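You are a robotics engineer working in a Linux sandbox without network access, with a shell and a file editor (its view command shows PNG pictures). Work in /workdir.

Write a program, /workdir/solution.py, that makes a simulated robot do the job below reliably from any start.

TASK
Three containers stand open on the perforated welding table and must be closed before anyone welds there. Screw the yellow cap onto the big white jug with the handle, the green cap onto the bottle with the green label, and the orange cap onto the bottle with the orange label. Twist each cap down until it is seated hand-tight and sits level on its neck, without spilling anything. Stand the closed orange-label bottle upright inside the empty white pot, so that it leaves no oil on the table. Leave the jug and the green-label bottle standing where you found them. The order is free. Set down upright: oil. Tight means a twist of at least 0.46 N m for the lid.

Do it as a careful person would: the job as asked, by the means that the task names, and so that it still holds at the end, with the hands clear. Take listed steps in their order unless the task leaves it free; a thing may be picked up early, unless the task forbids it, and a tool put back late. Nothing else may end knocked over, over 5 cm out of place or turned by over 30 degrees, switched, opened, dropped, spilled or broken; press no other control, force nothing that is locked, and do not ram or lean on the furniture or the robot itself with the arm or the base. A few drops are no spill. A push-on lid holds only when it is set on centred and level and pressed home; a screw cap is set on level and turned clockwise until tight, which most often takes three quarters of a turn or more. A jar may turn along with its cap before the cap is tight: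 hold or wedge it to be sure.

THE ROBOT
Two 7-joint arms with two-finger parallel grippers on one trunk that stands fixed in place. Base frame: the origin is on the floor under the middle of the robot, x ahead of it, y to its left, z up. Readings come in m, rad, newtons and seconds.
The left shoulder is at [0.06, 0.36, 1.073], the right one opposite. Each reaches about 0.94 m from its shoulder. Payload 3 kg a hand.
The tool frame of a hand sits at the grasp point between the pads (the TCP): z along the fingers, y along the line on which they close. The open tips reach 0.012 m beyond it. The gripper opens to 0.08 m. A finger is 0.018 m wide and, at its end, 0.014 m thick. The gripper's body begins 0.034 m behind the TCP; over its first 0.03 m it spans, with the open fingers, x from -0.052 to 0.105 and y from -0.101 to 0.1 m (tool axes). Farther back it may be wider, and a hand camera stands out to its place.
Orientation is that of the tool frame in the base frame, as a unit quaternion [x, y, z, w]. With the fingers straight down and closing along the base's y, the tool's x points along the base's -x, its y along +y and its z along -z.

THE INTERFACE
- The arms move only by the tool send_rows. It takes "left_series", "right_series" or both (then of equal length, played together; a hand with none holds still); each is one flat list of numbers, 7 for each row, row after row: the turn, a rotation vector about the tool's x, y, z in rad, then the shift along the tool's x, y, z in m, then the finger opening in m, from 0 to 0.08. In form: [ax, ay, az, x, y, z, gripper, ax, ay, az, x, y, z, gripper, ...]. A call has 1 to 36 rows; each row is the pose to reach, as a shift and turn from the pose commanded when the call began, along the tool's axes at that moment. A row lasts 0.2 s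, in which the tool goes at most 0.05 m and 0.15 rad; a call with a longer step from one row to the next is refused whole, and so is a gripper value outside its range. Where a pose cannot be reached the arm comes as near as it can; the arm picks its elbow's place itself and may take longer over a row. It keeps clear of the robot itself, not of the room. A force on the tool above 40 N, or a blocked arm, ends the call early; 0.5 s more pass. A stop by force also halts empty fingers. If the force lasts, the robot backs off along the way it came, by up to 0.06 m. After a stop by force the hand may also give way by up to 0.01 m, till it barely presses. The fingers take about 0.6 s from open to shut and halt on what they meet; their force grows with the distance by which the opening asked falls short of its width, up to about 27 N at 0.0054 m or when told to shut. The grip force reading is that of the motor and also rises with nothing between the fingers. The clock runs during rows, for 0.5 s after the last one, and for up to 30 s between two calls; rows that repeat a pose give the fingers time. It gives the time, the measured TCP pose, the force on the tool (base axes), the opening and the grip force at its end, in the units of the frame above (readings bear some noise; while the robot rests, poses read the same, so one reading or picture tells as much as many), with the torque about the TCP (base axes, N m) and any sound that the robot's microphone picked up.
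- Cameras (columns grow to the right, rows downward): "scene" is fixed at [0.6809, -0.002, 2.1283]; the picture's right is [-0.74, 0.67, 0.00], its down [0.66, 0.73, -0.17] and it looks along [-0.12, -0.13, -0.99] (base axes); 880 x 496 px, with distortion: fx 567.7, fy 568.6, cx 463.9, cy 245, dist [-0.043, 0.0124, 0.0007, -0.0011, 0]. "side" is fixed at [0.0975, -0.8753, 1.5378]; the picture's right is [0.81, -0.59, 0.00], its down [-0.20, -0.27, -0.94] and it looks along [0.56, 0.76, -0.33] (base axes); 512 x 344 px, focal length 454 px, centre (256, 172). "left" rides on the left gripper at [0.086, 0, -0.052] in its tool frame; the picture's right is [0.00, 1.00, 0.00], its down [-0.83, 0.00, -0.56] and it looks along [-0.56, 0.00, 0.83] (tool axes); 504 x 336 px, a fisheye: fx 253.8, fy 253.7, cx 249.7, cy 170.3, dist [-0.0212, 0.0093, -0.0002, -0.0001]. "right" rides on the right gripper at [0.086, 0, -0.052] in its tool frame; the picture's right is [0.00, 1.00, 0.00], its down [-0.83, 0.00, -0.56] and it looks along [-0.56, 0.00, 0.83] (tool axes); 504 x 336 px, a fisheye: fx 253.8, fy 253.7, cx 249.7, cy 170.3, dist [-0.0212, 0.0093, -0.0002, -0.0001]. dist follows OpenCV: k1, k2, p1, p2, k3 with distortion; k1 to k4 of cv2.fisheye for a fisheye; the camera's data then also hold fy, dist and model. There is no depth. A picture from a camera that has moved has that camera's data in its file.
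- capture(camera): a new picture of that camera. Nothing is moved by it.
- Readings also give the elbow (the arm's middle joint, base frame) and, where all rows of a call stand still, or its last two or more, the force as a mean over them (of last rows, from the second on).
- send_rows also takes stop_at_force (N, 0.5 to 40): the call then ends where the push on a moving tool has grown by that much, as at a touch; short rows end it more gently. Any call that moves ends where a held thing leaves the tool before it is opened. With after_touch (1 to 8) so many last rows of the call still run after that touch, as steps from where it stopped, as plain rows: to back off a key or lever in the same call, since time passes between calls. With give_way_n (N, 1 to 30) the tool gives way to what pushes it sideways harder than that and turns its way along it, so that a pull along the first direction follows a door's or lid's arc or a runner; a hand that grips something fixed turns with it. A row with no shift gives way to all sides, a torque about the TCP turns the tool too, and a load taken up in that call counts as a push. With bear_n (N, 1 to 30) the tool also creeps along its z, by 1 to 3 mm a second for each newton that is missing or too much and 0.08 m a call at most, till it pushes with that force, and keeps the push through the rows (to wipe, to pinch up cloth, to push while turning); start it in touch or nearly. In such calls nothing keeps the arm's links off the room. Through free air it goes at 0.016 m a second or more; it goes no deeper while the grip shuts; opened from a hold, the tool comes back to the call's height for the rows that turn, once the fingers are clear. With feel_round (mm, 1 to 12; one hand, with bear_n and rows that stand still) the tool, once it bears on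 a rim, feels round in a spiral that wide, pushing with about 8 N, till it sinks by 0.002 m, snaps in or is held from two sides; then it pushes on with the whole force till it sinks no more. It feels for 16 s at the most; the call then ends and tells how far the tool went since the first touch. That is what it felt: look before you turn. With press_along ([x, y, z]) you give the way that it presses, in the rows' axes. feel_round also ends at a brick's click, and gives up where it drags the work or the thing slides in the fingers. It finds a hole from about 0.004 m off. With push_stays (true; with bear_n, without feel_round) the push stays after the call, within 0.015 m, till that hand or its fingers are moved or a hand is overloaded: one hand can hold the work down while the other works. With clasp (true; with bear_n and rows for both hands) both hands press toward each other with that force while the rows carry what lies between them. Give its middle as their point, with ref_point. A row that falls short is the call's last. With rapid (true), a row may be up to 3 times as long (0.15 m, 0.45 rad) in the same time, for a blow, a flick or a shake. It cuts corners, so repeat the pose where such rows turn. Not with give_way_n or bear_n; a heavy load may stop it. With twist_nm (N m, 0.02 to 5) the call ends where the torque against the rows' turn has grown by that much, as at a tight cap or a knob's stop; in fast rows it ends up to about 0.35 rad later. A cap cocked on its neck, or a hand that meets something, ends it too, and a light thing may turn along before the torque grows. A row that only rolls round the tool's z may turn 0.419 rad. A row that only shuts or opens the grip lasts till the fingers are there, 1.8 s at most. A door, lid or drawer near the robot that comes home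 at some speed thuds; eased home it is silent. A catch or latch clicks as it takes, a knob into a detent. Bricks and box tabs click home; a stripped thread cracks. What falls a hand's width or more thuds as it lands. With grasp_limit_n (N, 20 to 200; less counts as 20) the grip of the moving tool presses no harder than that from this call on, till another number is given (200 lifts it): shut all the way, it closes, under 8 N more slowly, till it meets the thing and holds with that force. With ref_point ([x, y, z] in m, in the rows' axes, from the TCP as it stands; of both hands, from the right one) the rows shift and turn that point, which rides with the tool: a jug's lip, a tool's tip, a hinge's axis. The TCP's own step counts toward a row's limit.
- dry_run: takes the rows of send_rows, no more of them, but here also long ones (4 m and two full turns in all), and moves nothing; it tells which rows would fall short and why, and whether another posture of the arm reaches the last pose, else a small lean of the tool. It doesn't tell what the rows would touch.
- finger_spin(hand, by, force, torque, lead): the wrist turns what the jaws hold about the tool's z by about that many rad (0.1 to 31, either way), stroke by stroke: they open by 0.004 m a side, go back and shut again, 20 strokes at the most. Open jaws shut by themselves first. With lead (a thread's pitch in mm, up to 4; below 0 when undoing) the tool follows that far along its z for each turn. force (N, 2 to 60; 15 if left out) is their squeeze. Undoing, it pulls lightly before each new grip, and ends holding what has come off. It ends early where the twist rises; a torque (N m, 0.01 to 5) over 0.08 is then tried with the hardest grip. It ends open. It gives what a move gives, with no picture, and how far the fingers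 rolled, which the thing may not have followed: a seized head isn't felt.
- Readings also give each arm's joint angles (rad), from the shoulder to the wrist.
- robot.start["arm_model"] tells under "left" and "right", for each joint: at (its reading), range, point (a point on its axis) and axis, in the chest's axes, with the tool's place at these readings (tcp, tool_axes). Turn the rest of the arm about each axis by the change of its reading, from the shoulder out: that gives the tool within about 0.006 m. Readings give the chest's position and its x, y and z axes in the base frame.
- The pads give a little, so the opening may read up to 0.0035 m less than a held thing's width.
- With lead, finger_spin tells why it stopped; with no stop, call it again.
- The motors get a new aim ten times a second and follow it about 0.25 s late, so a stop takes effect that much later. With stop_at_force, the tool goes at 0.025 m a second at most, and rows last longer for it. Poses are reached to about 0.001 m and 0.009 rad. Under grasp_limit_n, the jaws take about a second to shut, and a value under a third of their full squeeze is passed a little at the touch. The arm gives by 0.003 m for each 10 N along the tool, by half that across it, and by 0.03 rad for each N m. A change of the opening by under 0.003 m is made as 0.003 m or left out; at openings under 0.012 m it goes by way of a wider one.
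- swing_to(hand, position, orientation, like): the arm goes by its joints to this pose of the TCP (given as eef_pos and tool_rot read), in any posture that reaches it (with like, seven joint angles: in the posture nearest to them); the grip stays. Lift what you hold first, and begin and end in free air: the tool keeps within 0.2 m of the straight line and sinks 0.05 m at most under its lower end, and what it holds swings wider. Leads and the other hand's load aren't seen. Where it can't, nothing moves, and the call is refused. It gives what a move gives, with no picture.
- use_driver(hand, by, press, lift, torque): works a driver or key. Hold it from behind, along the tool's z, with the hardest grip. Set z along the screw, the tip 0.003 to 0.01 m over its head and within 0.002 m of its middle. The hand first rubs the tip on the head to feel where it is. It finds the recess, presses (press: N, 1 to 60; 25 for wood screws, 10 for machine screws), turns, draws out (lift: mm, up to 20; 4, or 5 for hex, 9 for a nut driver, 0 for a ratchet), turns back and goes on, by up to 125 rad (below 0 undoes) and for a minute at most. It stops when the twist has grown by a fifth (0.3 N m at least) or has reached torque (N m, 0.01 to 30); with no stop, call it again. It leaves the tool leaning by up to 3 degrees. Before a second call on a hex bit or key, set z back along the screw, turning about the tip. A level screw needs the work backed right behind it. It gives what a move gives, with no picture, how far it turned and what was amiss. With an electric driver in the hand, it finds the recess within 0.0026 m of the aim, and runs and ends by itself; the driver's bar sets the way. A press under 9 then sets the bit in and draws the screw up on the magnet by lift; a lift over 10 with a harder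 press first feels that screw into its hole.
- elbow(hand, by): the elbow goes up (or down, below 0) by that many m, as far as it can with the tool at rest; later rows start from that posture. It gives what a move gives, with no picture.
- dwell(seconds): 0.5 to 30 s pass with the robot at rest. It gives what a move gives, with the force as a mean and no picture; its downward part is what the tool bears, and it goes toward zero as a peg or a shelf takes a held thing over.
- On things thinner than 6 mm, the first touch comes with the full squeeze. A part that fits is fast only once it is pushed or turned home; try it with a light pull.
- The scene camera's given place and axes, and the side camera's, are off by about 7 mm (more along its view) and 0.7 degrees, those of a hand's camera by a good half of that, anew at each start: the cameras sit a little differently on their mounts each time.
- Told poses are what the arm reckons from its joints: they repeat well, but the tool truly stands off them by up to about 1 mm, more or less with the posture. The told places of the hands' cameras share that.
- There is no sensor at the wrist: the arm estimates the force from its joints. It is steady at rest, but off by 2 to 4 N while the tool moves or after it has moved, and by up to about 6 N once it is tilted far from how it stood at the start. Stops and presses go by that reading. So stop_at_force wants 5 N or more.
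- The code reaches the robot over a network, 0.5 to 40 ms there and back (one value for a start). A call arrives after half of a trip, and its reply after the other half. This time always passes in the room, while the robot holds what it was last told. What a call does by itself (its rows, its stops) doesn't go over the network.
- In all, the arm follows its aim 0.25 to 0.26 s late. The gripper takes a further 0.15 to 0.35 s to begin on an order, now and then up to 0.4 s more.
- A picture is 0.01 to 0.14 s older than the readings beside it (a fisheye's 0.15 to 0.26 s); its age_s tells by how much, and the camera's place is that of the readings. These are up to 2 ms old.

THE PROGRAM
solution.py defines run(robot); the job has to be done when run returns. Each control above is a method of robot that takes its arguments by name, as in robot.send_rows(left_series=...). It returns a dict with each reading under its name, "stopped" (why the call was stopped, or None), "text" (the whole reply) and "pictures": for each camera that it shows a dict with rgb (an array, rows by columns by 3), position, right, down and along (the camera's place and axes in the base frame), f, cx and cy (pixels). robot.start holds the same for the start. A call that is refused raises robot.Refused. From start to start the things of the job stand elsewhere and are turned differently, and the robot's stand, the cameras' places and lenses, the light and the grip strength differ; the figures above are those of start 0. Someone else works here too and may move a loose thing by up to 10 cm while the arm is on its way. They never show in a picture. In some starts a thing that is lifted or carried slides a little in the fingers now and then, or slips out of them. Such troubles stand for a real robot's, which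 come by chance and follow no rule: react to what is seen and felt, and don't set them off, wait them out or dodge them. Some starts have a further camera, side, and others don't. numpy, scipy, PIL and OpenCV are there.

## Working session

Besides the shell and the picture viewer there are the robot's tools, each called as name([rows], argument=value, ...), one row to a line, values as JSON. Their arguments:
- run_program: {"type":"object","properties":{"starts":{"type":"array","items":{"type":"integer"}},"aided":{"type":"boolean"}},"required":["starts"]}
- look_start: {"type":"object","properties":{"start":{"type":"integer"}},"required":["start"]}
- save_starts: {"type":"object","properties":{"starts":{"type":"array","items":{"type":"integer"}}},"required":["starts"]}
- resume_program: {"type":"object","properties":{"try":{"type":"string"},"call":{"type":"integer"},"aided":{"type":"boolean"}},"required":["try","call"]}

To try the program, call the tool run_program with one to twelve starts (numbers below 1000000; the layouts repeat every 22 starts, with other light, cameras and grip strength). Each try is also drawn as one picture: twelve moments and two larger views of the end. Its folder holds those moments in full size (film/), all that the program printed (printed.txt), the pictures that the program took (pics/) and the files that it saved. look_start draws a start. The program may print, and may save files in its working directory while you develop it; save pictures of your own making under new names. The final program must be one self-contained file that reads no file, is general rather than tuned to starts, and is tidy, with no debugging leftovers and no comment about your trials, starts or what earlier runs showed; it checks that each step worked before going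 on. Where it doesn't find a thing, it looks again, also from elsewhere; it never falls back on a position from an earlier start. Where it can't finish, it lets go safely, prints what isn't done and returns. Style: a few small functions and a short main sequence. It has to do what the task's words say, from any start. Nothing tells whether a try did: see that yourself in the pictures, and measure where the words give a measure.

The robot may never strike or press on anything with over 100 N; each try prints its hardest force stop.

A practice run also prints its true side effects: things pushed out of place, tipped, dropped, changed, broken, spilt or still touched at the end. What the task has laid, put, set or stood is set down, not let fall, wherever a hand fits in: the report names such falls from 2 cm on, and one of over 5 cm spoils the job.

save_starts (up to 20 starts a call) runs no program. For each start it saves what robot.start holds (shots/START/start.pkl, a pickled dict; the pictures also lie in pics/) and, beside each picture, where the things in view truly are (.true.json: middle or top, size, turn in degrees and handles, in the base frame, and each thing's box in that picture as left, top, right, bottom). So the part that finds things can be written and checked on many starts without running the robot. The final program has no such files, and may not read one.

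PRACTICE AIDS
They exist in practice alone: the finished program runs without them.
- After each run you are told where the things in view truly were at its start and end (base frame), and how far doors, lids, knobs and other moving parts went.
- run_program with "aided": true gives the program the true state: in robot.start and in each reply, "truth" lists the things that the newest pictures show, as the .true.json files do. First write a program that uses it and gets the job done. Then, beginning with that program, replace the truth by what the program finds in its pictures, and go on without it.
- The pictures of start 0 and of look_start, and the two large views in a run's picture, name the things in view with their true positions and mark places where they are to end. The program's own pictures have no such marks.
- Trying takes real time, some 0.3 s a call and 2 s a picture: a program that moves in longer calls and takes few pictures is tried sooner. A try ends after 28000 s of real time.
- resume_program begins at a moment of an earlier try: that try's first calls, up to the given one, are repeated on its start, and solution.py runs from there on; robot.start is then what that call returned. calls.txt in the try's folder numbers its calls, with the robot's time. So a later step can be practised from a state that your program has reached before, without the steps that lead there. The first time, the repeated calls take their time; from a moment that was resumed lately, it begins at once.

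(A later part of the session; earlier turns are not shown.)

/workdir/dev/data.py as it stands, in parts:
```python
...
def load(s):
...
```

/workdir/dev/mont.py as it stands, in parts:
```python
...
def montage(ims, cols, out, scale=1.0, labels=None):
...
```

```bash
cd /workdir/dev; cat p3a.py; cat c1.py; cat data.py; cat cam.py
```

```text
# ---------------------------------------------------------------- steps

class Bench:
    def __init__(self, robot):
        self.robot=robot
        self.arms = [Arm(robot, 'left'), Arm(robot, 'right')]
        self.jug, self.oil, self.coolant, self.pot = job_things()
        self.vessels = [self.jug, self.oil, self.coolant]
        self.things = [*self.vessels, self.pot, *(v.cap for v in self.vessels)]
        self.log=[]; self.truth={}

    def others(self, *some):
        return [t for t in self.things if t not in some]

    def snap(self, cam, tag, arm=None):
        r=self.robot.capture(camera=cam)
        self.log.append(dict(tag=tag,cam=cam,pic=r['pictures'][cam],truth=r.get('truth'),read={k:v for k,v in (arm.reading.items() if arm else []) if k.startswith(cam)}))
        self.now={}
        for t in r.get('truth') or []:
            k={'grease remover jug':self.jug,'coolant concentrate bottle':self.coolant,'gear oil bottle':self.oil,'drip pot':self.pot}.get(t['name'])
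            c=np.array(t.get('centre',t.get('top')))
            if t['name']=='lid':
                if max(t['size'][:2])>0.044: k=self.jug.cap
                elif self.oil.cap.place is not None: k=min((self.oil.cap,self.coolant.cap),key=lambda q:np.linalg.norm((q.place-c)[:2]))
                if k is not self.jug.cap and k is not None and self.oil.cap not in self.things and np.linalg.norm((c-self.oil.place)[:2])<0.02: k=self.oil.cap
                if arm and arm.taken_at is not None and np.linalg.norm(c-arm.pose[:3])<0.03: k=self.held if self.held.cap is None else self.held.cap
            if k is None: continue
            p=c-[0,0,k.height/2] if k is not self.pot else np.array([*c[:2],TABLE])
            self.truth[k]=self.now[k]=(p,np.radians(t.get('yaw',0)),t)
        return r

    def survey(self):
        for arm in self.arms: arm.go_home()
        self.snap('scene','home')
        for arm in self.arms:
            s=arm.sign
            self.snap(arm.side,'home',arm)
            for p in ([0.52,0.42*s,1.39,-1.4*s,-0.3],[0.52,0.24*s,1.37,-0.2*s,-0.2],[0.52,0.02*s,1.33,1.2*s,-0.45]):
                arm.move(np.array(p)); self.snap(arm.side,'survey',arm)
            arm.go_home()
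        for k,(p,y,t) in self.truth.items(): k.place=p; k.yaw=y if k is self.jug else 0
        if self.oil.cap.place is None:
            self.oil.cap.place=np.array([*(self.jug.cap.place[:2]+[0.01,0.12]),TABLE]); self.coolant.cap.place=self.oil.cap.place+[0,0.12,0]

    def sight(self, arm, thing):
        self.snap(arm.side,'sight '+thing.name,arm)
        if thing not in self.now: print('  not in truth',thing.name); return np.zeros(5)
        shift=self.now[thing][0]-thing.place; shift[2]=0
        if np.linalg.norm(shift)>0.015: print('  MOVED',thing.name,shift); raise Setback('moved')
        thing.place=thing.place+shift
        return np.array([*shift,0,0])

    def inhand(self, arm, thing, tag):
        self.snap(arm.side,'hand '+tag+' '+thing.name,arm)
        if thing in self.now:
            p,y,t=self.now[thing]; d=Rotation.from_euler('z',-arm.pose[3]).apply(p+[0,0,thing.grip]-arm.pose[:3])
            print('  inhand',tag,np.round(d*1000,1),{k:v for k,v in t.items() if k not in('name','centre','size','box','yaw')},arm.read('gripper_width'))


def withdraw(arm):
    """Goes back the way it came, and puts back what it still holds."""
    for pose in arm.trail[::-1]:
        if pose is arm.taken_at:
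            arm.glide(pose + 0.012 * UP)
            arm.lower(pose)
            arm.grip(arm.opening_before)
            arm.taken_at = None
        else:
            arm.glide(pose)
    arm.go_home()


def carry(bench, thing, goal, lift, receiver=None):
    plan = plan_carry(bench.arms, thing, goal, lift, bench.others(thing))
    if not plan:
        raise Setback(f'there is no free way to carry the {thing.name}')
    arm, (gate, hover, take, up, via, over, put, away, leave) = plan.arm, plan.path
    print('carry',thing.name,arm.side,np.round(np.degrees(take[3:])))
    width = 2 * (thing.cap if thing.cap and thing.cap not in bench.things else thing).rim[0]
    arm.opening = arm.opening_before = width + 0.02
    arm.move(gate, hover)
    shift = bench.sight(arm, thing)
    take = take + shift
    arm.move(take + 0.028 * UP)
    arm.move(take, stop_at_force=8)
    arm.take(width)
    arm.taken_at = take; bench.held=thing
    bench.inhand(arm,thing,'taken')
    arm.move(up + shift)
    arm.move(via, over); bench.inhand(arm,thing,'over')
    put = put - 0.02 * UP + (bench.sight(arm, receiver) if receiver else 0)
    arm.move(put + min(lift, 0.018) * UP)
    high=arm.lower(put); print('  lowered',round(high*1000,1),arm.read('contact_force'),np.round((arm.pose-put)[:2]*1000,1))
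    if high > 0.004:
        raise Setback(f'the {thing.name} did not come down all the way')
    thing.place = np.array([*arm.pose[:2], goal[2]])
    bench.inhand(arm,thing,'down')
    arm.grip(width + 0.014)
    arm.taken_at, arm.trail = None, [leave]
    arm.move(put + 0.025 * UP, away); bench.sight(arm,thing)
    arm.move(leave); arm.go_home()


def tighten(bench, vessel):
    cap=vessel.cap
    turn, hold = plan_closing(bench.arms, vessel, vessel.place, bench.others(vessel, cap))
    print('tighten',vessel.name,turn.arm.side,np.round(np.degrees(turn.path[2,3])),hold and np.round(np.degrees(hold.path[2,3])))
    if hold:
        gate, hover, pose = hold.path
        hold.arm.move(gate, hover)
        pose = pose + bench.sight(hold.arm, cap)
        hold.arm.move(pose + 0.125 * UP, pose + 0.06*UP, pace=0.02)
        hold.arm.move(pose, stop_at_force=8)
        print('  hold',hold.arm.grip(0),hold.arm.read('contact_force'),hold.arm.read('joint angles'),np.round(hold.posture,2))
    arm, (gate, hover, pose, _) = turn.arm, turn.path
    width=2*cap.radius
    arm.opening = width + 0.012
    arm.move(gate, hover)
    bench.sight(arm, cap)
    pose = np.array([*cap.place + [0, 0, cap.grip - 0.002], *pose[3:]])
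    arm.move(pose + 0.028 * UP)
    arm.move(pose, stop_at_force=8)
    def rel():
        bench.snap(arm.side,'twisted '+vessel.name,arm)
        if cap in bench.now and vessel in bench.now:
            a,b=bench.now[cap],bench.now[vessel]; print('     rel',round(np.degrees(b[1]-a[1])%360,1),'vessel',round(np.degrees(b[1]),1),np.round((a[0]-b[0])*1000,1),np.round(b[0],4))
    rel()
    push=8 if hold else 15
    torques=[]; ht=[]; done=False; seat=None
    for stroke in range(3):
        arm.take(width); gf=arm.read('grasp_force')
        arm.send(np.zeros((12,6)),arm.pose[3],bear_n=push)
        for i in range(int(STROKE/0.12)):
            arm.send([[0,0,0.12,0,0,0]],arm.pose[3],bear_n=push)
            torques.append(arm.read('wrist_torque')[2]); 
            if hold: ht.append(arm.reading[hold.arm.side+'_wrist_torque'][2])
            g=np.mean(torques[-3:])-np.mean(torques[:20])
            if len(torques)>23 and g>0.27 and seat is None: seat=len(torques)
            if seat and len(torques)>=seat+7: done=True; break
        print('  stroke',len(torques),'grip',gf,'F',arm.read('contact_force'),'z',arm.pose[2])
        arm.send([[0, 0, 0, 0, 0, -0.0004 * push]], arm.pose[3])
        arm.grip(width+0.012); rel()
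        if done: break
        arm.glide(pose+0.003*UP); arm.glide(pose)
    b=np.mean(torques[:20]); print('  T',round(b,2),round(np.std(torques[:20]),2),' '.join(f'{100*(t-b):.0f}' for t in torques[28:]))
    if hold: b=np.mean(ht[:20]); print('  H',round(b,2),round(np.std(ht[:20]),2),' '.join(f'{-100*(t-b):.0f}' for t in ht[28:]))
    arm.move(pose+0.028*UP,hover,gate); arm.go_home()
    if hold:
        hold.arm.grip(0.08); hold.arm.trail.pop(); withdraw(hold.arm)
    bench.things.remove(cap)

TORQUES=[0.7]
def run(robot):
    import pickle,traceback
    bench=Bench(robot)
    try:
        bench.survey()
        floor=Delaunay([t.place[:2] for t in bench.things])
        for v in bench.vessels:
            home=v.place.copy()
            spot=work_spot(bench.arms,v,bench.others(v),floor)
            moved=spot is not v.place
            if moved: carry(bench,v,spot,0.008)
            carry(bench,v.cap,v.place+[0,0,v.height+0.0064-v.cap.height],HOVER,v)
            tighten(bench,v)
            if v is bench.oil: carry(bench,v,bench.pot.place+[0,0,0.004],0.095,bench.pot)
            elif moved: carry(bench,v,home,0.008)
    except Exception:
        print(traceback.format_exc()[-700:]); bench.snap('scene','fail')
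        for a in bench.arms: bench.snap(a.side,'fail',a); print(a.reading['text'][:300])
    pickle.dump(dict(log=bench.log,start={k:v for k,v in robot.start.items() if k!='pictures'}),open('log.pkl','wb'))
import data,sys,cv2,numpy as np,time
TABLE=0.94
class View:
    def __init__(s,pic):
        s.pic=pic; s.eye=np.array(pic['position'],float); s.axes=np.array([pic['right'],pic['down'],pic['along']],float).T
        rgb=pic['rgb'].astype(np.float32)
        lum=rgb.mean(2)
        ok=(lum>60)&(lum<235)&(np.ptp(rgb,axis=2)<0.3*lum)
        cast=np.median(rgb[ok]/lum[ok,None],axis=0)
        rgb=rgb/cast
        hue,sat,val=cv2.split(cv2.cvtColor(rgb.astype(np.float32),cv2.COLOR_RGB2HSV))
        strong=np.clip((sat-0.15)/0.15,0,1)*np.clip((val-20)/20,0,1)
        s.ch={'light':np.log(lum+15)}
        for n,(h,w) in {'green':(165,28),'orange':(26,13),'yellow':(52,17)}.items():
            s.ch[n]=strong*np.clip((w-np.abs(hue-h))/5,0,1)
    def pixels(s,P):
        x,y,z=np.moveaxis((P-s.eye)@s.axes,-1,0); c=s.pic; k=c['dist']
        if c['model']=='fisheye':
            r=np.hypot(x,y)+1e-9; th=np.arctan2(r,z); t2=th*th
            g=th*(1+t2*(k[0]+t2*(k[1]+t2*(k[2]+t2*k[3]))))/r; u,v=x*g,y*g
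        else:
            x,y=x/z,y/z; r2=x*x+y*y; g=1+r2*(k[0]+r2*(k[1]+r2*k[4]))
            u=x*g+2*k[2]*x*y+k[3]*(r2+2*x*x); v=y*g+k[2]*(r2+2*y*y)+2*k[3]*x*y
        return np.stack([u*c['f']+c['cx'],v*c['fy']+c['cy']],-1).astype(np.float32)
    def sample(s,name,P):
        return cv2.remap(s.ch[name],s.pixels(P),None,cv2.INTER_LINEAR,borderMode=cv2.BORDER_REPLICATE)
STEP=0.003
GX,GY=np.meshgrid(np.arange(0.28,1.0,STEP),np.arange(-0.75,0.62,STEP),indexing='ij')
def plane(v,name,h): return v.sample(name,np.dstack([GX,GY,np.full(GX.shape,TABLE+h)]))
def band(r0,r1):
    n=int(r1/STEP)+2; x,y=np.mgrid[-n:n+1,-n:n+1]; d=np.hypot(x,y)
    k=np.clip(d-r0/STEP+1,0,1)*np.clip(r1/STEP-d+1,0,1); return (k/k.sum()).astype(np.float32),np.arctan2(y,x)
def mean(im,r0,r1): return cv2.filter2D(im,-1,band(r0,r1)[0])
def ring(im,r,order,eps=0.03):
    g=cv2.Sobel(im,-1,0,1)/8+1j*cv2.Sobel(im,-1,1,0)/8
    g=(g/np.hypot(np.abs(g),eps))**order
    k,a=band(r,r)
    return cv2.filter2D(g.real.astype(np.float32),-1,k*np.cos(order*a))+cv2.filter2D(g.imag.astype(np.float32),-1,k*np.sin(order*a))
def score(v,name):
    if name.endswith('cap'):
        col=name.split()[0]; r,h=(0.024,0.022) if col=='yellow' else (0.019,0.016)
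        im=plane(v,col,h*0.6); return mean(im,0,0.8*r)-1.5*mean(im,1.5*r,2*r)
    if name=='pot': return ring(plane(v,'light',0.07),0.056,2,0.015)
    if name=='jug':
        im=plane(v,'light',0.26); return 0.5*ring(im,0.02,1)+0.5*np.clip(mean(im,0.024,0.04)-np.percentile(im,50),-0.5,0.2)*1
    col=name.split()[0]; H,r=(0.198,0.04) if col=='green' else (0.178,0.036)
    return 0.5*ring(plane(v,'light',H),0.014,1)+mean(plane(v,col,H-0.016),0.017,0.018)+mean(plane(v,col,0.035),r,r)
if __name__=='__main__':
  names=['green cap','orange cap','yellow cap','green bottle','orange bottle','jug','pot']
  for s in range(22):
    D=data.load(s); T=D['T']; t0=time.time()
    V=[View(l['pic']) for l in D['log'][:3]]; out=f'{s:2d}'
    for n in names:
        S=[score(v,n) for v in V]; tot=0
        for sc,tol in zip(S,(0.018,0.009,0.009)):
            tot=tot+cv2.dilate(sc,(band(0,tol)[0]>0).astype(np.uint8))
        tot=cv2.GaussianBlur(tot/3,(0,0),2)
        d=np.hypot(GX-T[n][0],GY-T[n][1]); i=np.argmax(tot*(d<0.03))
        out+=f' | {tot.flat[i]:.2f} {tot[d>0.05].max():.2f} {d.flat[i]*1000:2.0f}'
    print(out,f'{time.time()-t0:.1f}')
import pickle,glob,numpy as np
def load(s):
    f=[f for f in glob.glob(f'/workdir/runs/01[0-2]_start{s}/log.pkl')][0]
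    D=pickle.load(open(f,'rb')); T={}
    lids=set()
    for tr in [D['start']['truth']]+[l['truth'] for l in D['log']]:
        for t in tr or []:
            if t['name']=='lid': lids.add(tuple(t['centre']))
            elif t['name']=='grease remover jug': T['jug']=np.array(t['centre'][:2]); T['jugyaw']=np.radians(t['yaw'])
            elif t['name'].startswith('coolant'): T['green bottle']=np.array(t['centre'][:2])
            elif t['name'].startswith('gear'): T['orange bottle']=np.array(t['centre'][:2])
            elif t['name']=='drip pot': T['pot']=np.array(t.get('centre',t.get('top'))[:2])
    lids=sorted(lids,key=lambda c:c[1])
    y=[l for l in lids if l[2]>0.95]
    if y: g=np.array(y[0][:2])+[0.01,0.24]
    else: g=np.array(lids[-1][:2])
    T['green cap']=g; T['orange cap']=g-[0,0.12]; T['yellow cap']=g-[0.01,0.24]
    D['T']=T; D['nl']=len(lids)
    return D
import json, cv2, numpy as np
def load(png):
    c=json.load(open(png[:-4]+'.json')); c['rgb']=cv2.imread(png)[:,:,::-1].copy()
    for k in ('position','right','down','along'): c[k]=np.array(c[k],float)
    return c
def project(c,P):
    d=np.asarray(P,float)-c['position']; x,y,z=d@c['right'],d@c['down'],d@c['along']
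    k=c.get('dist',[0]*5)
    if c.get('model')=='fisheye':
        r=np.hypot(x,y)+1e-12; th=np.arctan2(r,z); t2=th*th
        s=th*(1+t2*(k[0]+t2*(k[1]+t2*(k[2]+t2*k[3]))))/r; u,v=x*s,y*s
    else:
        x,y=x/z,y/z; r2=x*x+y*y; g=1+r2*(k[0]+r2*(k[1]+r2*k[4]))
        u=x*g+2*k[2]*x*y+k[3]*(r2+2*x*x); v=y*g+k[2]*(r2+2*y*y)+2*k[3]*x*y
    return np.stack([u*c['f']+c['cx'],v*c.get('fy',c['f'])+c['cy']],-1)
def plane(c,o,eu,ev,ur,vr,res,grid=0.01):
    u=np.arange(ur[0],ur[1],res); v=np.arange(vr[1],vr[0],-res)
    P=np.array(o)+u[None,:,None]*np.array(eu)+v[:,None,None]*np.array(ev)
    uv=project(c,P).astype(np.float32)
    im=cv2.remap(np.ascontiguousarray(c['rgb'][:,:,::-1]),uv[...,0],uv[...,1],cv2.INTER_CUBIC)
    if grid:
        ov=im.copy()
        for a in np.arange(np.ceil(ur[0]/grid),ur[1]/grid):
            x=int(round((a*grid-ur[0])/res)); cv2.line(ov,(x,0),(x,im.shape[0]),(0,0,255),1)
        for a in np.arange(np.ceil(vr[0]/grid),vr[1]/grid):
            y=int(round((vr[1]-a*grid)/res)); cv2.line(ov,(0,y),(im.shape[1],y),(0,0,255),1)
        im=cv2.addWeighted(im,0.75,ov,0.25,0)
        for a in np.arange(np.ceil(ur[0]/grid),ur[1]/grid):
            if a%2==0: cv2.putText(im,str(int(a*grid*1000)),(int((a*grid-ur[0])/res)-8,im.shape[0]-4),0,0.35,(0,255,255),1)
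        for a in np.arange(np.ceil(vr[0]/grid),vr[1]/grid):
            if a%2==0: cv2.putText(im,str(int(a*grid*1000)),(0,int((vr[1]-a*grid)/res)+3),0,0.35,(0,255,255),1)
    return im
```

```bash
cd /workdir/dev; cat e12.py; cat mont.py; python3 - <<'E'
import pickle
D=pickle.load(open('/workdir/runs/015_start5/log.pkl','rb'))
for i,l in enumerate(D['log']): print(i,l['tag'],l['cam'],[t['name'] for t in l['truth'] or []][:20])
D=pickle.load(open('/workdir/runs/011_start5/log.pkl','rb'))
for i,l in enumerate(D['log']): print(i,l['tag'],l['cam'],l['pic']['position'])
E
```

```text
def run(robot):
    import pickle
    r=robot.dwell(seconds=0.5)
    st=pickle.load(open('/workdir/runs/015_start2/log.pkl','rb'))['start'] if False else None
    arm=Arm.__new__(Arm); arm.robot=robot; arm.side='right'; arm.opening=0; arm.trail=[]; arm.note(r,0)
    def tr():
        T=robot.capture(camera='right')['truth']
        b=[t for t in T if t['name'].startswith('grease')][0]; l=[t for t in T if t['name']=='lid' and np.hypot(*(np.array(t['centre'])-b['centre'])[:2])<0.02][0]
        return np.array(b['centre']),b['yaw'],np.array(l['centre']),l['tilt']
    top=arm.pose.copy(); top[4]=0
    def go(off):
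        b,y,l,t=tr(); p=top.copy(); p[:2]=b[:2]+off; return b,p
    for k,(d,a) in enumerate([(2,0),(2,130),(3,250),(3.5,60)]):
        arm.glide(np.array([*arm.pose[:2],top[2]+0.006,*top[3:]]),pace=0.01)
        off=d*0.001*np.array([np.cos(np.radians(a)),np.sin(np.radians(a))]); b,p=go(off)
        arm.glide(p+0.006*UP); arm.glide(p+0.004*UP); hi=arm.lower(p-0.015*UP); t0=arm.reading['time_s']
        stop=arm.send(np.zeros((2,6)),arm.pose[3],bear_n=8,feel_round=5)
        b2,y,l,t=tr(); print('feel',d,a,'hi %.1f'%(hi*1e3),'t %.1f'%(arm.reading['time_s']-t0),stop,'sank %.1f'%((top[2]-arm.pose[2])*1e3),'jug',np.round((b2-b)*1e3),y,'cap-tcp',np.round((l-arm.pose[:3])*1e3,1),t)
        arm.send([[0,0,0,0,0,-0.004]],arm.pose[3])
    for k,(d,a) in enumerate([(0,0),(2,0),(2,90),(2,180),(3,270),(3,45),(3,135)]):
        arm.glide(np.array([*arm.pose[:2],top[2]+0.012,*top[3:]]),pace=0.01)
        off=d*0.001*np.array([np.cos(np.radians(a)),np.sin(np.radians(a))]); b,p=go(off)
        head=np.array([np.cos(p[3]),np.sin(p[3]),0]); tilt=0.2
        def at(x,z,th):
            # middle of the cap's mouth at x along the heading, z above the rim; tilt th
            q=p.copy(); q[4]=th; q[:3]+=head*(x-0.019*np.sin(th))+[0,0,z+0.019*(np.cos(th)-1)]; return q
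        t0=arm.reading['time_s']
        arm.glide(at(-0.005,0.008,tilt)); arm.glide(at(-0.005,0.0005,tilt),pace=0.004); arm.glide(at(0.003,0.0005,tilt),pace=0.003); f1=arm.read('contact_force')
        arm.glide(at(0.003,-0.002,tilt/2),pace=0.002); arm.glide(at(0.003,-0.0045,0),pace=0.002); f2=arm.read('contact_force')
        hi=arm.lower(at(0.003,-0.015,0))
        b2,y,l,t=tr(); print('hook',d,a,'hi %.1f'%(hi*1e3),'t %.1f'%(arm.reading['time_s']-t0),f1,f2,'jug',np.round((b2-b)*1e3),y,'cap-tcp',np.round((l-arm.pose[:3])*1e3,1),t)
import sys, cv2, numpy as np
def montage(ims, cols, out, scale=1.0, labels=None):
    ims=[cv2.resize(i,None,fx=scale,fy=scale,interpolation=cv2.INTER_AREA if scale<1 else cv2.INTER_CUBIC) for i in ims]
    h=max(i.shape[0] for i in ims); w=max(i.shape[1] for i in ims)
    rows=(len(ims)+cols-1)//cols
    M=np.zeros((rows*h,cols*w,3),np.uint8)
    for k,i in enumerate(ims):
        r,c=divmod(k,cols); M[r*h:r*h+i.shape[0],c*w:c*w+i.shape[1]]=i
        if labels: cv2.putText(M,str(labels[k]),(c*w+4,r*h+16),0,0.55,(0,255,255),2)
    cv2.imwrite(out,M)
if __name__=='__main__':
    out,cols,scale=sys.argv[1],int(sys.argv[2]),float(sys.argv[3])
    fs=sys.argv[4:]
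    montage([cv2.imread(f) for f in fs],cols,out,scale,[f.replace('/pics','').replace('.png','')[-24:] for f in fs])
0 home scene ['grease remover jug', 'coolant concentrate bottle', 'gear oil bottle', 'drip pot']
1 home left ['grease remover jug', 'coolant concentrate bottle', 'gear oil bottle', 'drip pot']
2 survey left ['grease remover jug', 'coolant concentrate bottle', 'gear oil bottle', 'drip pot']
3 survey left ['grease remover jug', 'coolant concentrate bottle', 'gear oil bottle', 'drip pot', 'drip pot']
4 survey left ['grease remover jug', 'coolant concentrate bottle', 'gear oil bottle', 'drip pot', 'lid', 'lid', 'drip pot']
5 home right ['grease remover jug', 'coolant concentrate bottle', 'gear oil bottle', 'drip pot']
6 survey right ['grease remover jug', 'coolant concentrate bottle', 'gear oil bottle', 'drip pot']
7 survey right ['grease remover jug', 'coolant concentrate bottle', 'gear oil bottle', 'drip pot', 'lid', 'lid']
8 survey right ['grease remover jug', 'coolant concentrate bottle', 'gear oil bottle', 'drip pot', 'lid', 'lid', 'lid']
9 sight yellow cap right ['grease remover jug', 'coolant concentrate bottle', 'gear oil bottle', 'drip pot', 'lid', 'lid', 'lid', 'steel plate', 'steel wire brush', 'tacked weld coupon', 'hand file']
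10 hand taken yellow cap right ['grease remover jug', 'coolant concentrate bottle', 'gear oil bottle', 'drip pot', 'lid', 'lid', 'lid', 'steel plate', 'steel wire brush', 'tacked weld coupon', 'hand file']
11 hand over yellow cap right ['grease remover jug', 'coolant concentrate bottle', 'gear oil bottle', 'drip pot', 'lid', 'steel wire brush']
12 sight jug right ['grease remover jug', 'coolant concentrate bottle', 'gear oil bottle', 'drip pot', 'lid', 'steel wire brush']
13 hand down yellow cap right ['grease remover jug', 'coolant concentrate bottle', 'gear oil bottle', 'drip pot', 'lid', 'steel wire brush', 'hand file', 'soapstone marker', 'steel plate']
14 sight yellow cap right ['grease remover jug', 'coolant concentrate bottle', 'gear oil bottle', 'drip pot', 'lid', 'steel wire brush', 'hand file']
15 sight yellow cap right ['grease remover jug', 'coolant concentrate bottle', 'gear oil bottle', 'drip pot', 'lid', 'steel wire brush']
16 twisted jug right ['grease remover jug', 'coolant concentrate bottle', 'gear oil bottle', 'drip pot', 'lid', 'steel wire brush', 'hand file', 'soapstone marker', 'steel plate']
17 twisted jug right ['grease remover jug', 'coolant concentrate bottle', 'gear oil bottle', 'drip pot', 'lid', 'steel wire brush', 'hand file', 'soapstone marker', 'steel plate']
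18 twisted jug right ['grease remover jug', 'coolant concentrate bottle', 'gear oil bottle', 'drip pot', 'lid', 'steel wire brush', 'hand file', 'soapstone marker', 'steel plate']
19 twisted jug right ['grease remover jug', 'coolant concentrate bottle', 'gear oil bottle', 'drip pot', 'lid', 'steel wire brush', 'hand file', 'soapstone marker', 'steel plate']
20 sight orange-label bottle left ['grease remover jug', 'coolant concentrate bottle', 'gear oil bottle', 'drip pot', 'tacked weld coupon', 'lid', 'lid', 'lid', 'drip pot', 'tig torch', 'steel plate', 'welding magnet', 'centre punch']
21 hand taken orange-label bottle left ['grease remover jug', 'coolant concentrate bottle', 'gear oil bottle', 'drip pot', 'tacked weld coupon', 'lid', 'lid', 'steel plate', 'tig torch', 'lid', 'drip pot', 'welding magnet', 'centre punch', 'steel square tube', 'earth magnet']
22 hand over orange-label bottle left ['grease remover jug', 'coolant concentrate bottle', 'gear oil bottle', 'drip pot', 'tacked weld coupon', 'lid', 'lid', 'steel plate', 'lid', 'welding magnet', 'tig torch', 'drip pot', 'centre punch', 'steel square tube']
23 hand down orange-label bottle left ['grease remover jug', 'coolant concentrate bottle', 'gear oil bottle', 'drip pot', 'tacked weld coupon', 'lid', 'lid', 'steel plate', 'lid', 'welding magnet', 'tig torch', 'drip pot', 'centre punch', 'steel square tube']
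24 sight orange-label bottle left ['grease remover jug', 'coolant concentrate bottle', 'gear oil bottle', 'drip pot', 'tacked weld coupon', 'lid', 'lid', 'lid', 'steel plate', 'drip pot', 'tig torch', 'welding magnet', 'centre punch']
25 sight orange cap right ['grease remover jug', 'coolant concentrate bottle', 'gear oil bottle', 'drip pot', 'lid', 'lid', 'steel plate', 'tacked weld coupon', 'drip pot', 'lid']
26 hand taken orange cap right ['grease remover jug', 'coolant concentrate bottle', 'gear oil bottle', 'drip pot', 'lid', 'lid', 'steel plate', 'tacked weld coupon', 'drip pot']
27 hand over orange cap right ['grease remover jug', 'coolant concentrate bottle', 'gear oil bottle', 'drip pot', 'lid', 'tacked weld coupon', 'lid', 'steel plate', 'welding magnet', 'tig torch', 'drip pot', 'centre punch']
28 sight orange-label bottle right ['grease remover jug', 'coolant concentrate bottle', 'gear oil bottle', 'drip pot', 'lid', 'tacked weld coupon', 'lid', 'steel plate', 'welding magnet', 'tig torch', 'drip pot', 'centre punch']
29 hand down orange cap right ['grease remover jug', 'coolant concentrate bottle', 'gear oil bottle', 'drip pot', 'lid', 'tacked weld coupon', 'lid', 'steel plate', 'welding magnet', 'tig torch', 'drip pot', 'centre punch', 'steel square tube']
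30 sight orange cap right ['grease remover jug', 'coolant concentrate bottle', 'gear oil bottle', 'drip pot', 'lid', 'tacked weld coupon', 'lid', 'steel plate', 'welding magnet', 'tig torch', 'drip pot', 'centre punch']
31 sight orange cap right ['grease remover jug', 'coolant concentrate bottle', 'gear oil bottle', 'drip pot', 'lid', 'tacked weld coupon', 'lid', 'steel plate', 'welding magnet', 'tig torch', 'drip pot', 'centre punch']
32 sight orange cap left ['grease remover jug', 'coolant concentrate bottle', 'gear oil bottle', 'drip pot', 'lid', 'tacked weld coupon', 'lid', 'steel plate', 'welding magnet', 'tig torch', 'centre punch', 'drip pot', 'steel square tube', 'hand file', 'earth magnet', 'rough-cut bar']
33 twisted orange-label bottle left ['grease remover jug', 'coolant concentrate bottle', 'gear oil bottle', 'drip pot', 'lid', 'tacked weld coupon', 'lid', 'steel plate', 'welding magnet', 'tig torch', 'centre punch', 'drip pot', 'steel square tube', 'hand file', 'earth magnet', 'rough-cut bar']
34 twisted orange-label bottle left ['grease remover jug', 'coolant concentrate bottle', 'gear oil bottle', 'drip pot', 'lid', 'tacked weld coupon', 'lid', 'steel plate', 'welding magnet', 'tig torch', 'centre punch', 'drip pot', 'steel square tube', 'hand file', 'earth magnet', 'rough-cut bar']
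35 twisted orange-label bottle left ['grease remover jug', 'coolant concentrate bottle', 'gear oil bottle', 'drip pot', 'lid', 'tacked weld coupon', 'lid', 'steel plate', 'welding magnet', 'tig torch', 'centre punch', 'drip pot', 'steel square tube', 'hand file', 'earth magnet', 'rough-cut bar']
36 twisted orange-label bottle left ['grease remover jug', 'coolant concentrate bottle', 'gear oil bottle', 'drip pot', 'lid', 'tacked weld coupon', 'lid', 'steel plate', 'welding magnet', 'tig torch', 'centre punch', 'drip pot', 'steel square tube', 'hand file', 'earth magnet', 'rough-cut bar']
37 sight orange-label bottle left ['grease remover jug', 'coolant concentrate bottle', 'gear oil bottle', 'drip pot', 'lid', 'tacked weld coupon', 'lid', 'steel plate', 'lid', 'welding magnet', 'tig torch', 'drip pot', 'centre punch', 'steel square tube']
38 hand taken orange-label bottle left ['grease remover jug', 'coolant concentrate bottle', 'gear oil bottle', 'drip pot', 'lid', 'tacked weld coupon', 'lid', 'steel plate', 'lid', 'tig torch', 'welding magnet', 'drip pot', 'centre punch', 'steel square tube']
39 hand over orange-label bottle left ['grease remover jug', 'coolant concentrate bottle', 'gear oil bottle', 'drip pot', 'lid', 'drip pot', 'lid', 'lid', 'tig torch']
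40 sight pot left ['grease remover jug', 'coolant concentrate bottle', 'gear oil bottle', 'drip pot', 'lid', 'drip pot', 'lid', 'lid', 'tig torch']
41 hand down orange-label bottle left ['grease remover jug', 'coolant concentrate bottle', 'gear oil bottle', 'drip pot', 'lid', 'drip pot', 'lid', 'tig torch', 'lid', 'tacked weld coupon', 'gas flow knob']
42 sight orange-label bottle left ['grease remover jug', 'coolant concentrate bottle', 'gear oil bottle', 'drip pot', 'lid', 'drip pot', 'lid', 'lid', 'tig torch', 'tacked weld coupon']
43 sight green cap right ['grease remover jug', 'coolant concentrate bottle', 'gear oil bottle', 'drip pot', 'lid', 'drip pot', 'lid', 'tacked weld coupon', 'steel plate', 'tig torch']
44 hand taken green cap right ['grease remover jug', 'coolant concentrate bottle', 'gear oil bottle', 'drip pot', 'lid', 'drip pot', 'tacked weld coupon', 'lid', 'steel plate', 'tig torch']
45 hand over green cap right ['grease remover jug', 'coolant concentrate bottle', 'gear oil bottle', 'drip pot', 'lid', 'lid', 'tacked weld coupon', 'drip pot', 'steel plate', 'tig torch']
46 sight green-label bottle right ['grease remover jug', 'coolant concentrate bottle', 'gear oil bottle', 'drip pot', 'lid', 'lid', 'tacked weld coupon', 'drip pot', 'steel plate', 'tig torch']
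47 hand down green cap right ['grease remover jug', 'coolant concentrate bottle', 'gear oil bottle', 'drip pot', 'lid', 'lid', 'tacked weld coupon', 'drip pot', 'steel plate', 'tig torch', 'welding magnet']
48 sight green cap right ['grease remover jug', 'coolant concentrate bottle', 'gear oil bottle', 'drip pot', 'lid', 'lid', 'tacked weld coupon', 'drip pot', 'steel plate', 'tig torch']
49 sight green cap left ['grease remover jug', 'coolant concentrate bottle', 'gear oil bottle', 'drip pot', 'lid', 'lid', 'lid', 'tacked weld coupon', 'drip pot', 'steel plate', 'tig torch']
50 sight green cap right ['grease remover jug', 'coolant concentrate bottle', 'gear oil bottle', 'drip pot', 'lid', 'tacked weld coupon', 'lid', 'drip pot', 'steel plate', 'tig torch', 'welding magnet', 'centre punch']
51 twisted green-label bottle right ['grease remover jug', 'coolant concentrate bottle', 'gear oil bottle', 'drip pot', 'lid', 'tacked weld coupon', 'lid', 'drip pot', 'steel plate', 'tig torch', 'welding magnet', 'centre punch']
52 twisted green-label bottle right ['grease remover jug', 'coolant concentrate bottle', 'gear oil bottle', 'drip pot', 'lid', 'tacked weld coupon', 'lid', 'drip pot', 'steel plate', 'tig torch', 'welding magnet', 'centre punch']
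53 twisted green-label bottle right ['grease remover jug', 'coolant concentrate bottle', 'gear oil bottle', 'drip pot', 'lid', 'tacked weld coupon', 'lid', 'drip pot', 'steel plate', 'tig torch', 'welding magnet', 'centre punch']
54 twisted green-label bottle right ['grease remover jug', 'coolant concentrate bottle', 'gear oil bottle', 'drip pot', 'lid', 'tacked weld coupon', 'lid', 'drip pot', 'steel plate', 'tig torch', 'welding magnet', 'centre punch']
0 home scene [0.6621 0.0968 2.1566]
1 home left [0.2734 0.3614 1.4407]
2 home right [ 0.2731 -0.3615  1.4409]
3 calib left [0.5397 0.1432 1.3619]
4 calib left [0.5331 0.1133 1.3945]
5 calib left [0.4401 0.0922 1.3618]
6 calib left [0.4582 0.0868 1.3849]
7 calib left [ 0.4733 -0.0134  1.3621]
8 calib left [0.491  0.013  1.3941]
9 coolant concentrate bottle left [0.5211 0.0354 1.2448]
10 gear oil bottle left [0.6259 0.0566 1.1993]
11 drip pot left [0.4684 0.2799 1.241 ]
12 calib right [ 0.4727 -0.0673  1.3611]
13 calib right [ 0.4899 -0.0945  1.3956]
14 calib right [ 0.4399 -0.1734  1.363 ]
15 calib right [ 0.4575 -0.1669  1.385 ]
16 calib right [ 0.5394 -0.2244  1.3617]
17 calib right [ 0.5322 -0.1936  1.395 ]
18 grease remover jug right [ 0.4903 -0.4716  1.315 ]
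```

```bash
cd /workdir/dev; cat > v6.py <<'E'
import pickle,sys,cv2
from mont import montage
D=pickle.load(open(sys.argv[1],'rb'))
idx=[int(a) for a in sys.argv[4:]]
montage([D['log'][i]['pic']['rgb'][:,:,::-1].copy() for i in idx],int(sys.argv[2]),'m1.png',float(sys.argv[3]),[f"{i} {D['log'][i]['tag']}" for i in idx])
E
python3 v6.py /workdir/runs/015_start5/log.pkl 4 0.95 1 2 3 4 5 6 7 8 9 10 11 12 13 14 15 16
```

```text
(no output)
```

View /workdir/dev/m1.png

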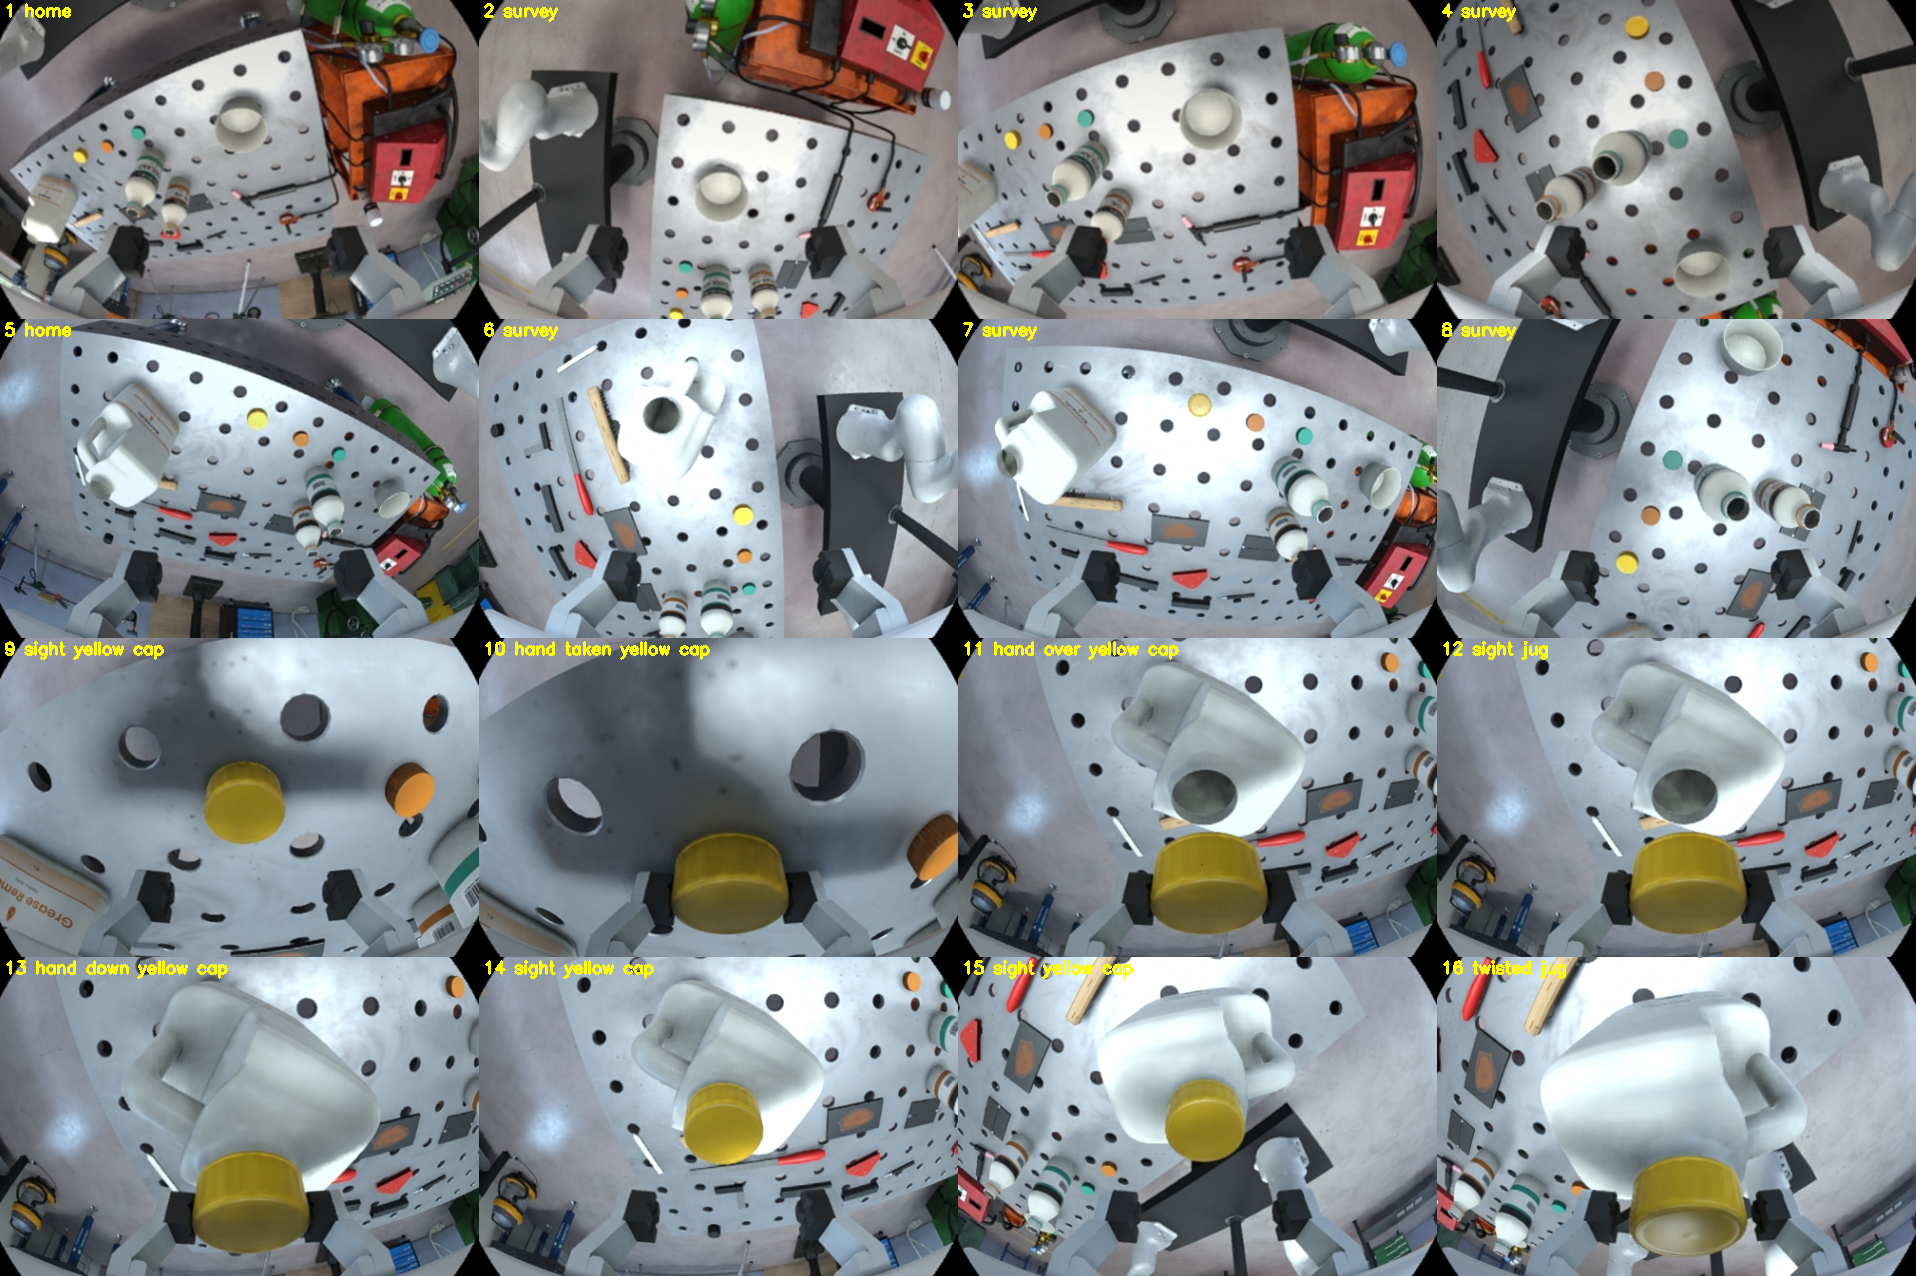

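```bash
cd /workdir/dev; python3 - <<'E'
import data,numpy as np
for s in range(22):
    T=data.load(s)['T']
    print(s,' '.join(f"{k[:8]}:({v[0]:.2f},{v[1]:.2f})" if k!='jugyaw' else f'yaw {np.degrees(v):.0f}' for k,v in sorted(T.items())))
E
python3 v6.py /workdir/runs/015_start5/log.pkl 4 0.95 20 21 22 24 25 26 27 28 29 30 31 32 33 37 38 39 40 41 42 46
```

```text
0 green bo:(0.65,-0.02) green ca:(0.55,0.00) jug:(0.63,-0.42) yaw 46 orange b:(0.77,-0.04) orange c:(0.55,-0.12) pot:(0.67,0.20) yellow c:(0.54,-0.24)
1 green bo:(0.58,0.22) green ca:(0.65,0.10) jug:(0.68,-0.28) yaw 16 orange b:(0.73,-0.08) orange c:(0.65,-0.02) pot:(0.73,0.29) yellow c:(0.64,-0.14)
2 green bo:(0.65,-0.05) green ca:(0.55,-0.05) jug:(0.60,-0.51) yaw -176 orange b:(0.71,-0.21) orange c:(0.55,-0.17) pot:(0.62,0.14) yellow c:(0.54,-0.29)
3 green bo:(0.71,0.04) green ca:(0.50,0.00) jug:(0.55,-0.53) yaw -159 orange b:(0.61,-0.08) orange c:(0.50,-0.12) pot:(0.49,0.14) yellow c:(0.49,-0.24)
4 green bo:(0.69,0.04) green ca:(0.50,0.05) jug:(0.55,-0.43) yaw -33 orange b:(0.65,-0.14) orange c:(0.50,-0.07) pot:(0.54,0.19) yellow c:(0.49,-0.19)
5 green bo:(0.59,-0.01) green ca:(0.50,0.00) jug:(0.57,-0.49) yaw -125 orange b:(0.71,0.01) orange c:(0.50,-0.12) pot:(0.55,0.26) yellow c:(0.49,-0.24)
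6 green bo:(0.76,0.07) green ca:(0.60,0.00) jug:(0.62,-0.54) yaw 44 orange b:(0.73,-0.09) orange c:(0.60,-0.12) pot:(0.59,0.22) yellow c:(0.59,-0.24)
7 green bo:(0.44,0.08) green ca:(0.45,0.00) jug:(0.48,-0.51) yaw -99 orange b:(0.62,-0.16) orange c:(0.45,-0.12) pot:(0.45,0.23) yellow c:(0.44,-0.24)
8 green bo:(0.73,0.17) green ca:(0.55,0.10) jug:(0.69,-0.39) yaw 92 orange b:(0.66,-0.17) orange c:(0.55,-0.02) pot:(0.58,0.37) yellow c:(0.54,-0.14)
9 green bo:(0.75,0.05) green ca:(0.60,0.00) jug:(0.71,-0.53) yaw -14 orange b:(0.82,-0.09) orange c:(0.60,-0.12) pot:(0.69,0.35) yellow c:(0.59,-0.24)
10 green bo:(0.65,0.23) green ca:(0.65,0.05) jug:(0.74,-0.51) yaw 105 orange b:(0.81,0.01) orange c:(0.65,-0.07) pot:(0.81,0.22) yellow c:(0.64,-0.19)
11 green bo:(0.50,0.28) green ca:(0.55,0.10) jug:(0.61,-0.33) yaw 32 orange b:(0.68,0.06) orange c:(0.55,-0.02) pot:(0.66,0.34) yellow c:(0.54,-0.14)
12 green bo:(0.80,0.14) green ca:(0.65,0.05) jug:(0.66,-0.47) yaw -62 orange b:(0.73,-0.09) orange c:(0.65,-0.07) pot:(0.60,0.26) yellow c:(0.64,-0.19)
13 green bo:(0.71,0.28) green ca:(0.50,0.10) jug:(0.50,-0.37) yaw -118 orange b:(0.61,0.06) orange c:(0.50,-0.02) pot:(0.52,0.44) yellow c:(0.49,-0.14)
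14 green bo:(0.62,0.09) green ca:(0.45,0.00) jug:(0.54,-0.54) yaw 12 orange b:(0.56,-0.06) orange c:(0.45,-0.12) pot:(0.61,0.36) yellow c:(0.44,-0.24)
15 green bo:(0.64,-0.03) green ca:(0.55,-0.05) jug:(0.64,-0.58) yaw -32 orange b:(0.78,-0.02) orange c:(0.55,-0.17) pot:(0.50,0.15) yellow c:(0.54,-0.29)
16 green bo:(0.39,0.17) green ca:(0.45,0.00) jug:(0.58,-0.25) yaw 8 orange b:(0.68,-0.10) orange c:(0.45,-0.12) pot:(0.56,0.18) yellow c:(0.44,-0.24)
17 green bo:(0.65,0.14) green ca:(0.50,0.05) jug:(0.63,-0.46) yaw 92 orange b:(0.65,-0.11) orange c:(0.50,-0.07) pot:(0.54,0.32) yellow c:(0.49,-0.19)
18 green bo:(0.69,0.08) green ca:(0.55,0.10) jug:(0.68,-0.41) yaw 76 orange b:(0.67,-0.08) orange c:(0.55,-0.02) pot:(0.56,0.38) yellow c:(0.54,-0.14)
19 green bo:(0.61,0.02) green ca:(0.50,-0.05) jug:(0.59,-0.46) yaw 109 orange b:(0.68,-0.11) orange c:(0.50,-0.17) pot:(0.51,0.30) yellow c:(0.49,-0.29)
20 green bo:(0.43,0.20) green ca:(0.45,0.10) jug:(0.55,-0.38) yaw 134 orange b:(0.62,-0.01) orange c:(0.45,-0.02) pot:(0.49,0.38) yellow c:(0.44,-0.14)
21 green bo:(0.65,0.04) green ca:(0.55,0.05) jug:(0.59,-0.43) yaw 157 orange b:(0.69,-0.09) orange c:(0.55,-0.07) pot:(0.74,0.27) yellow c:(0.54,-0.19)
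```

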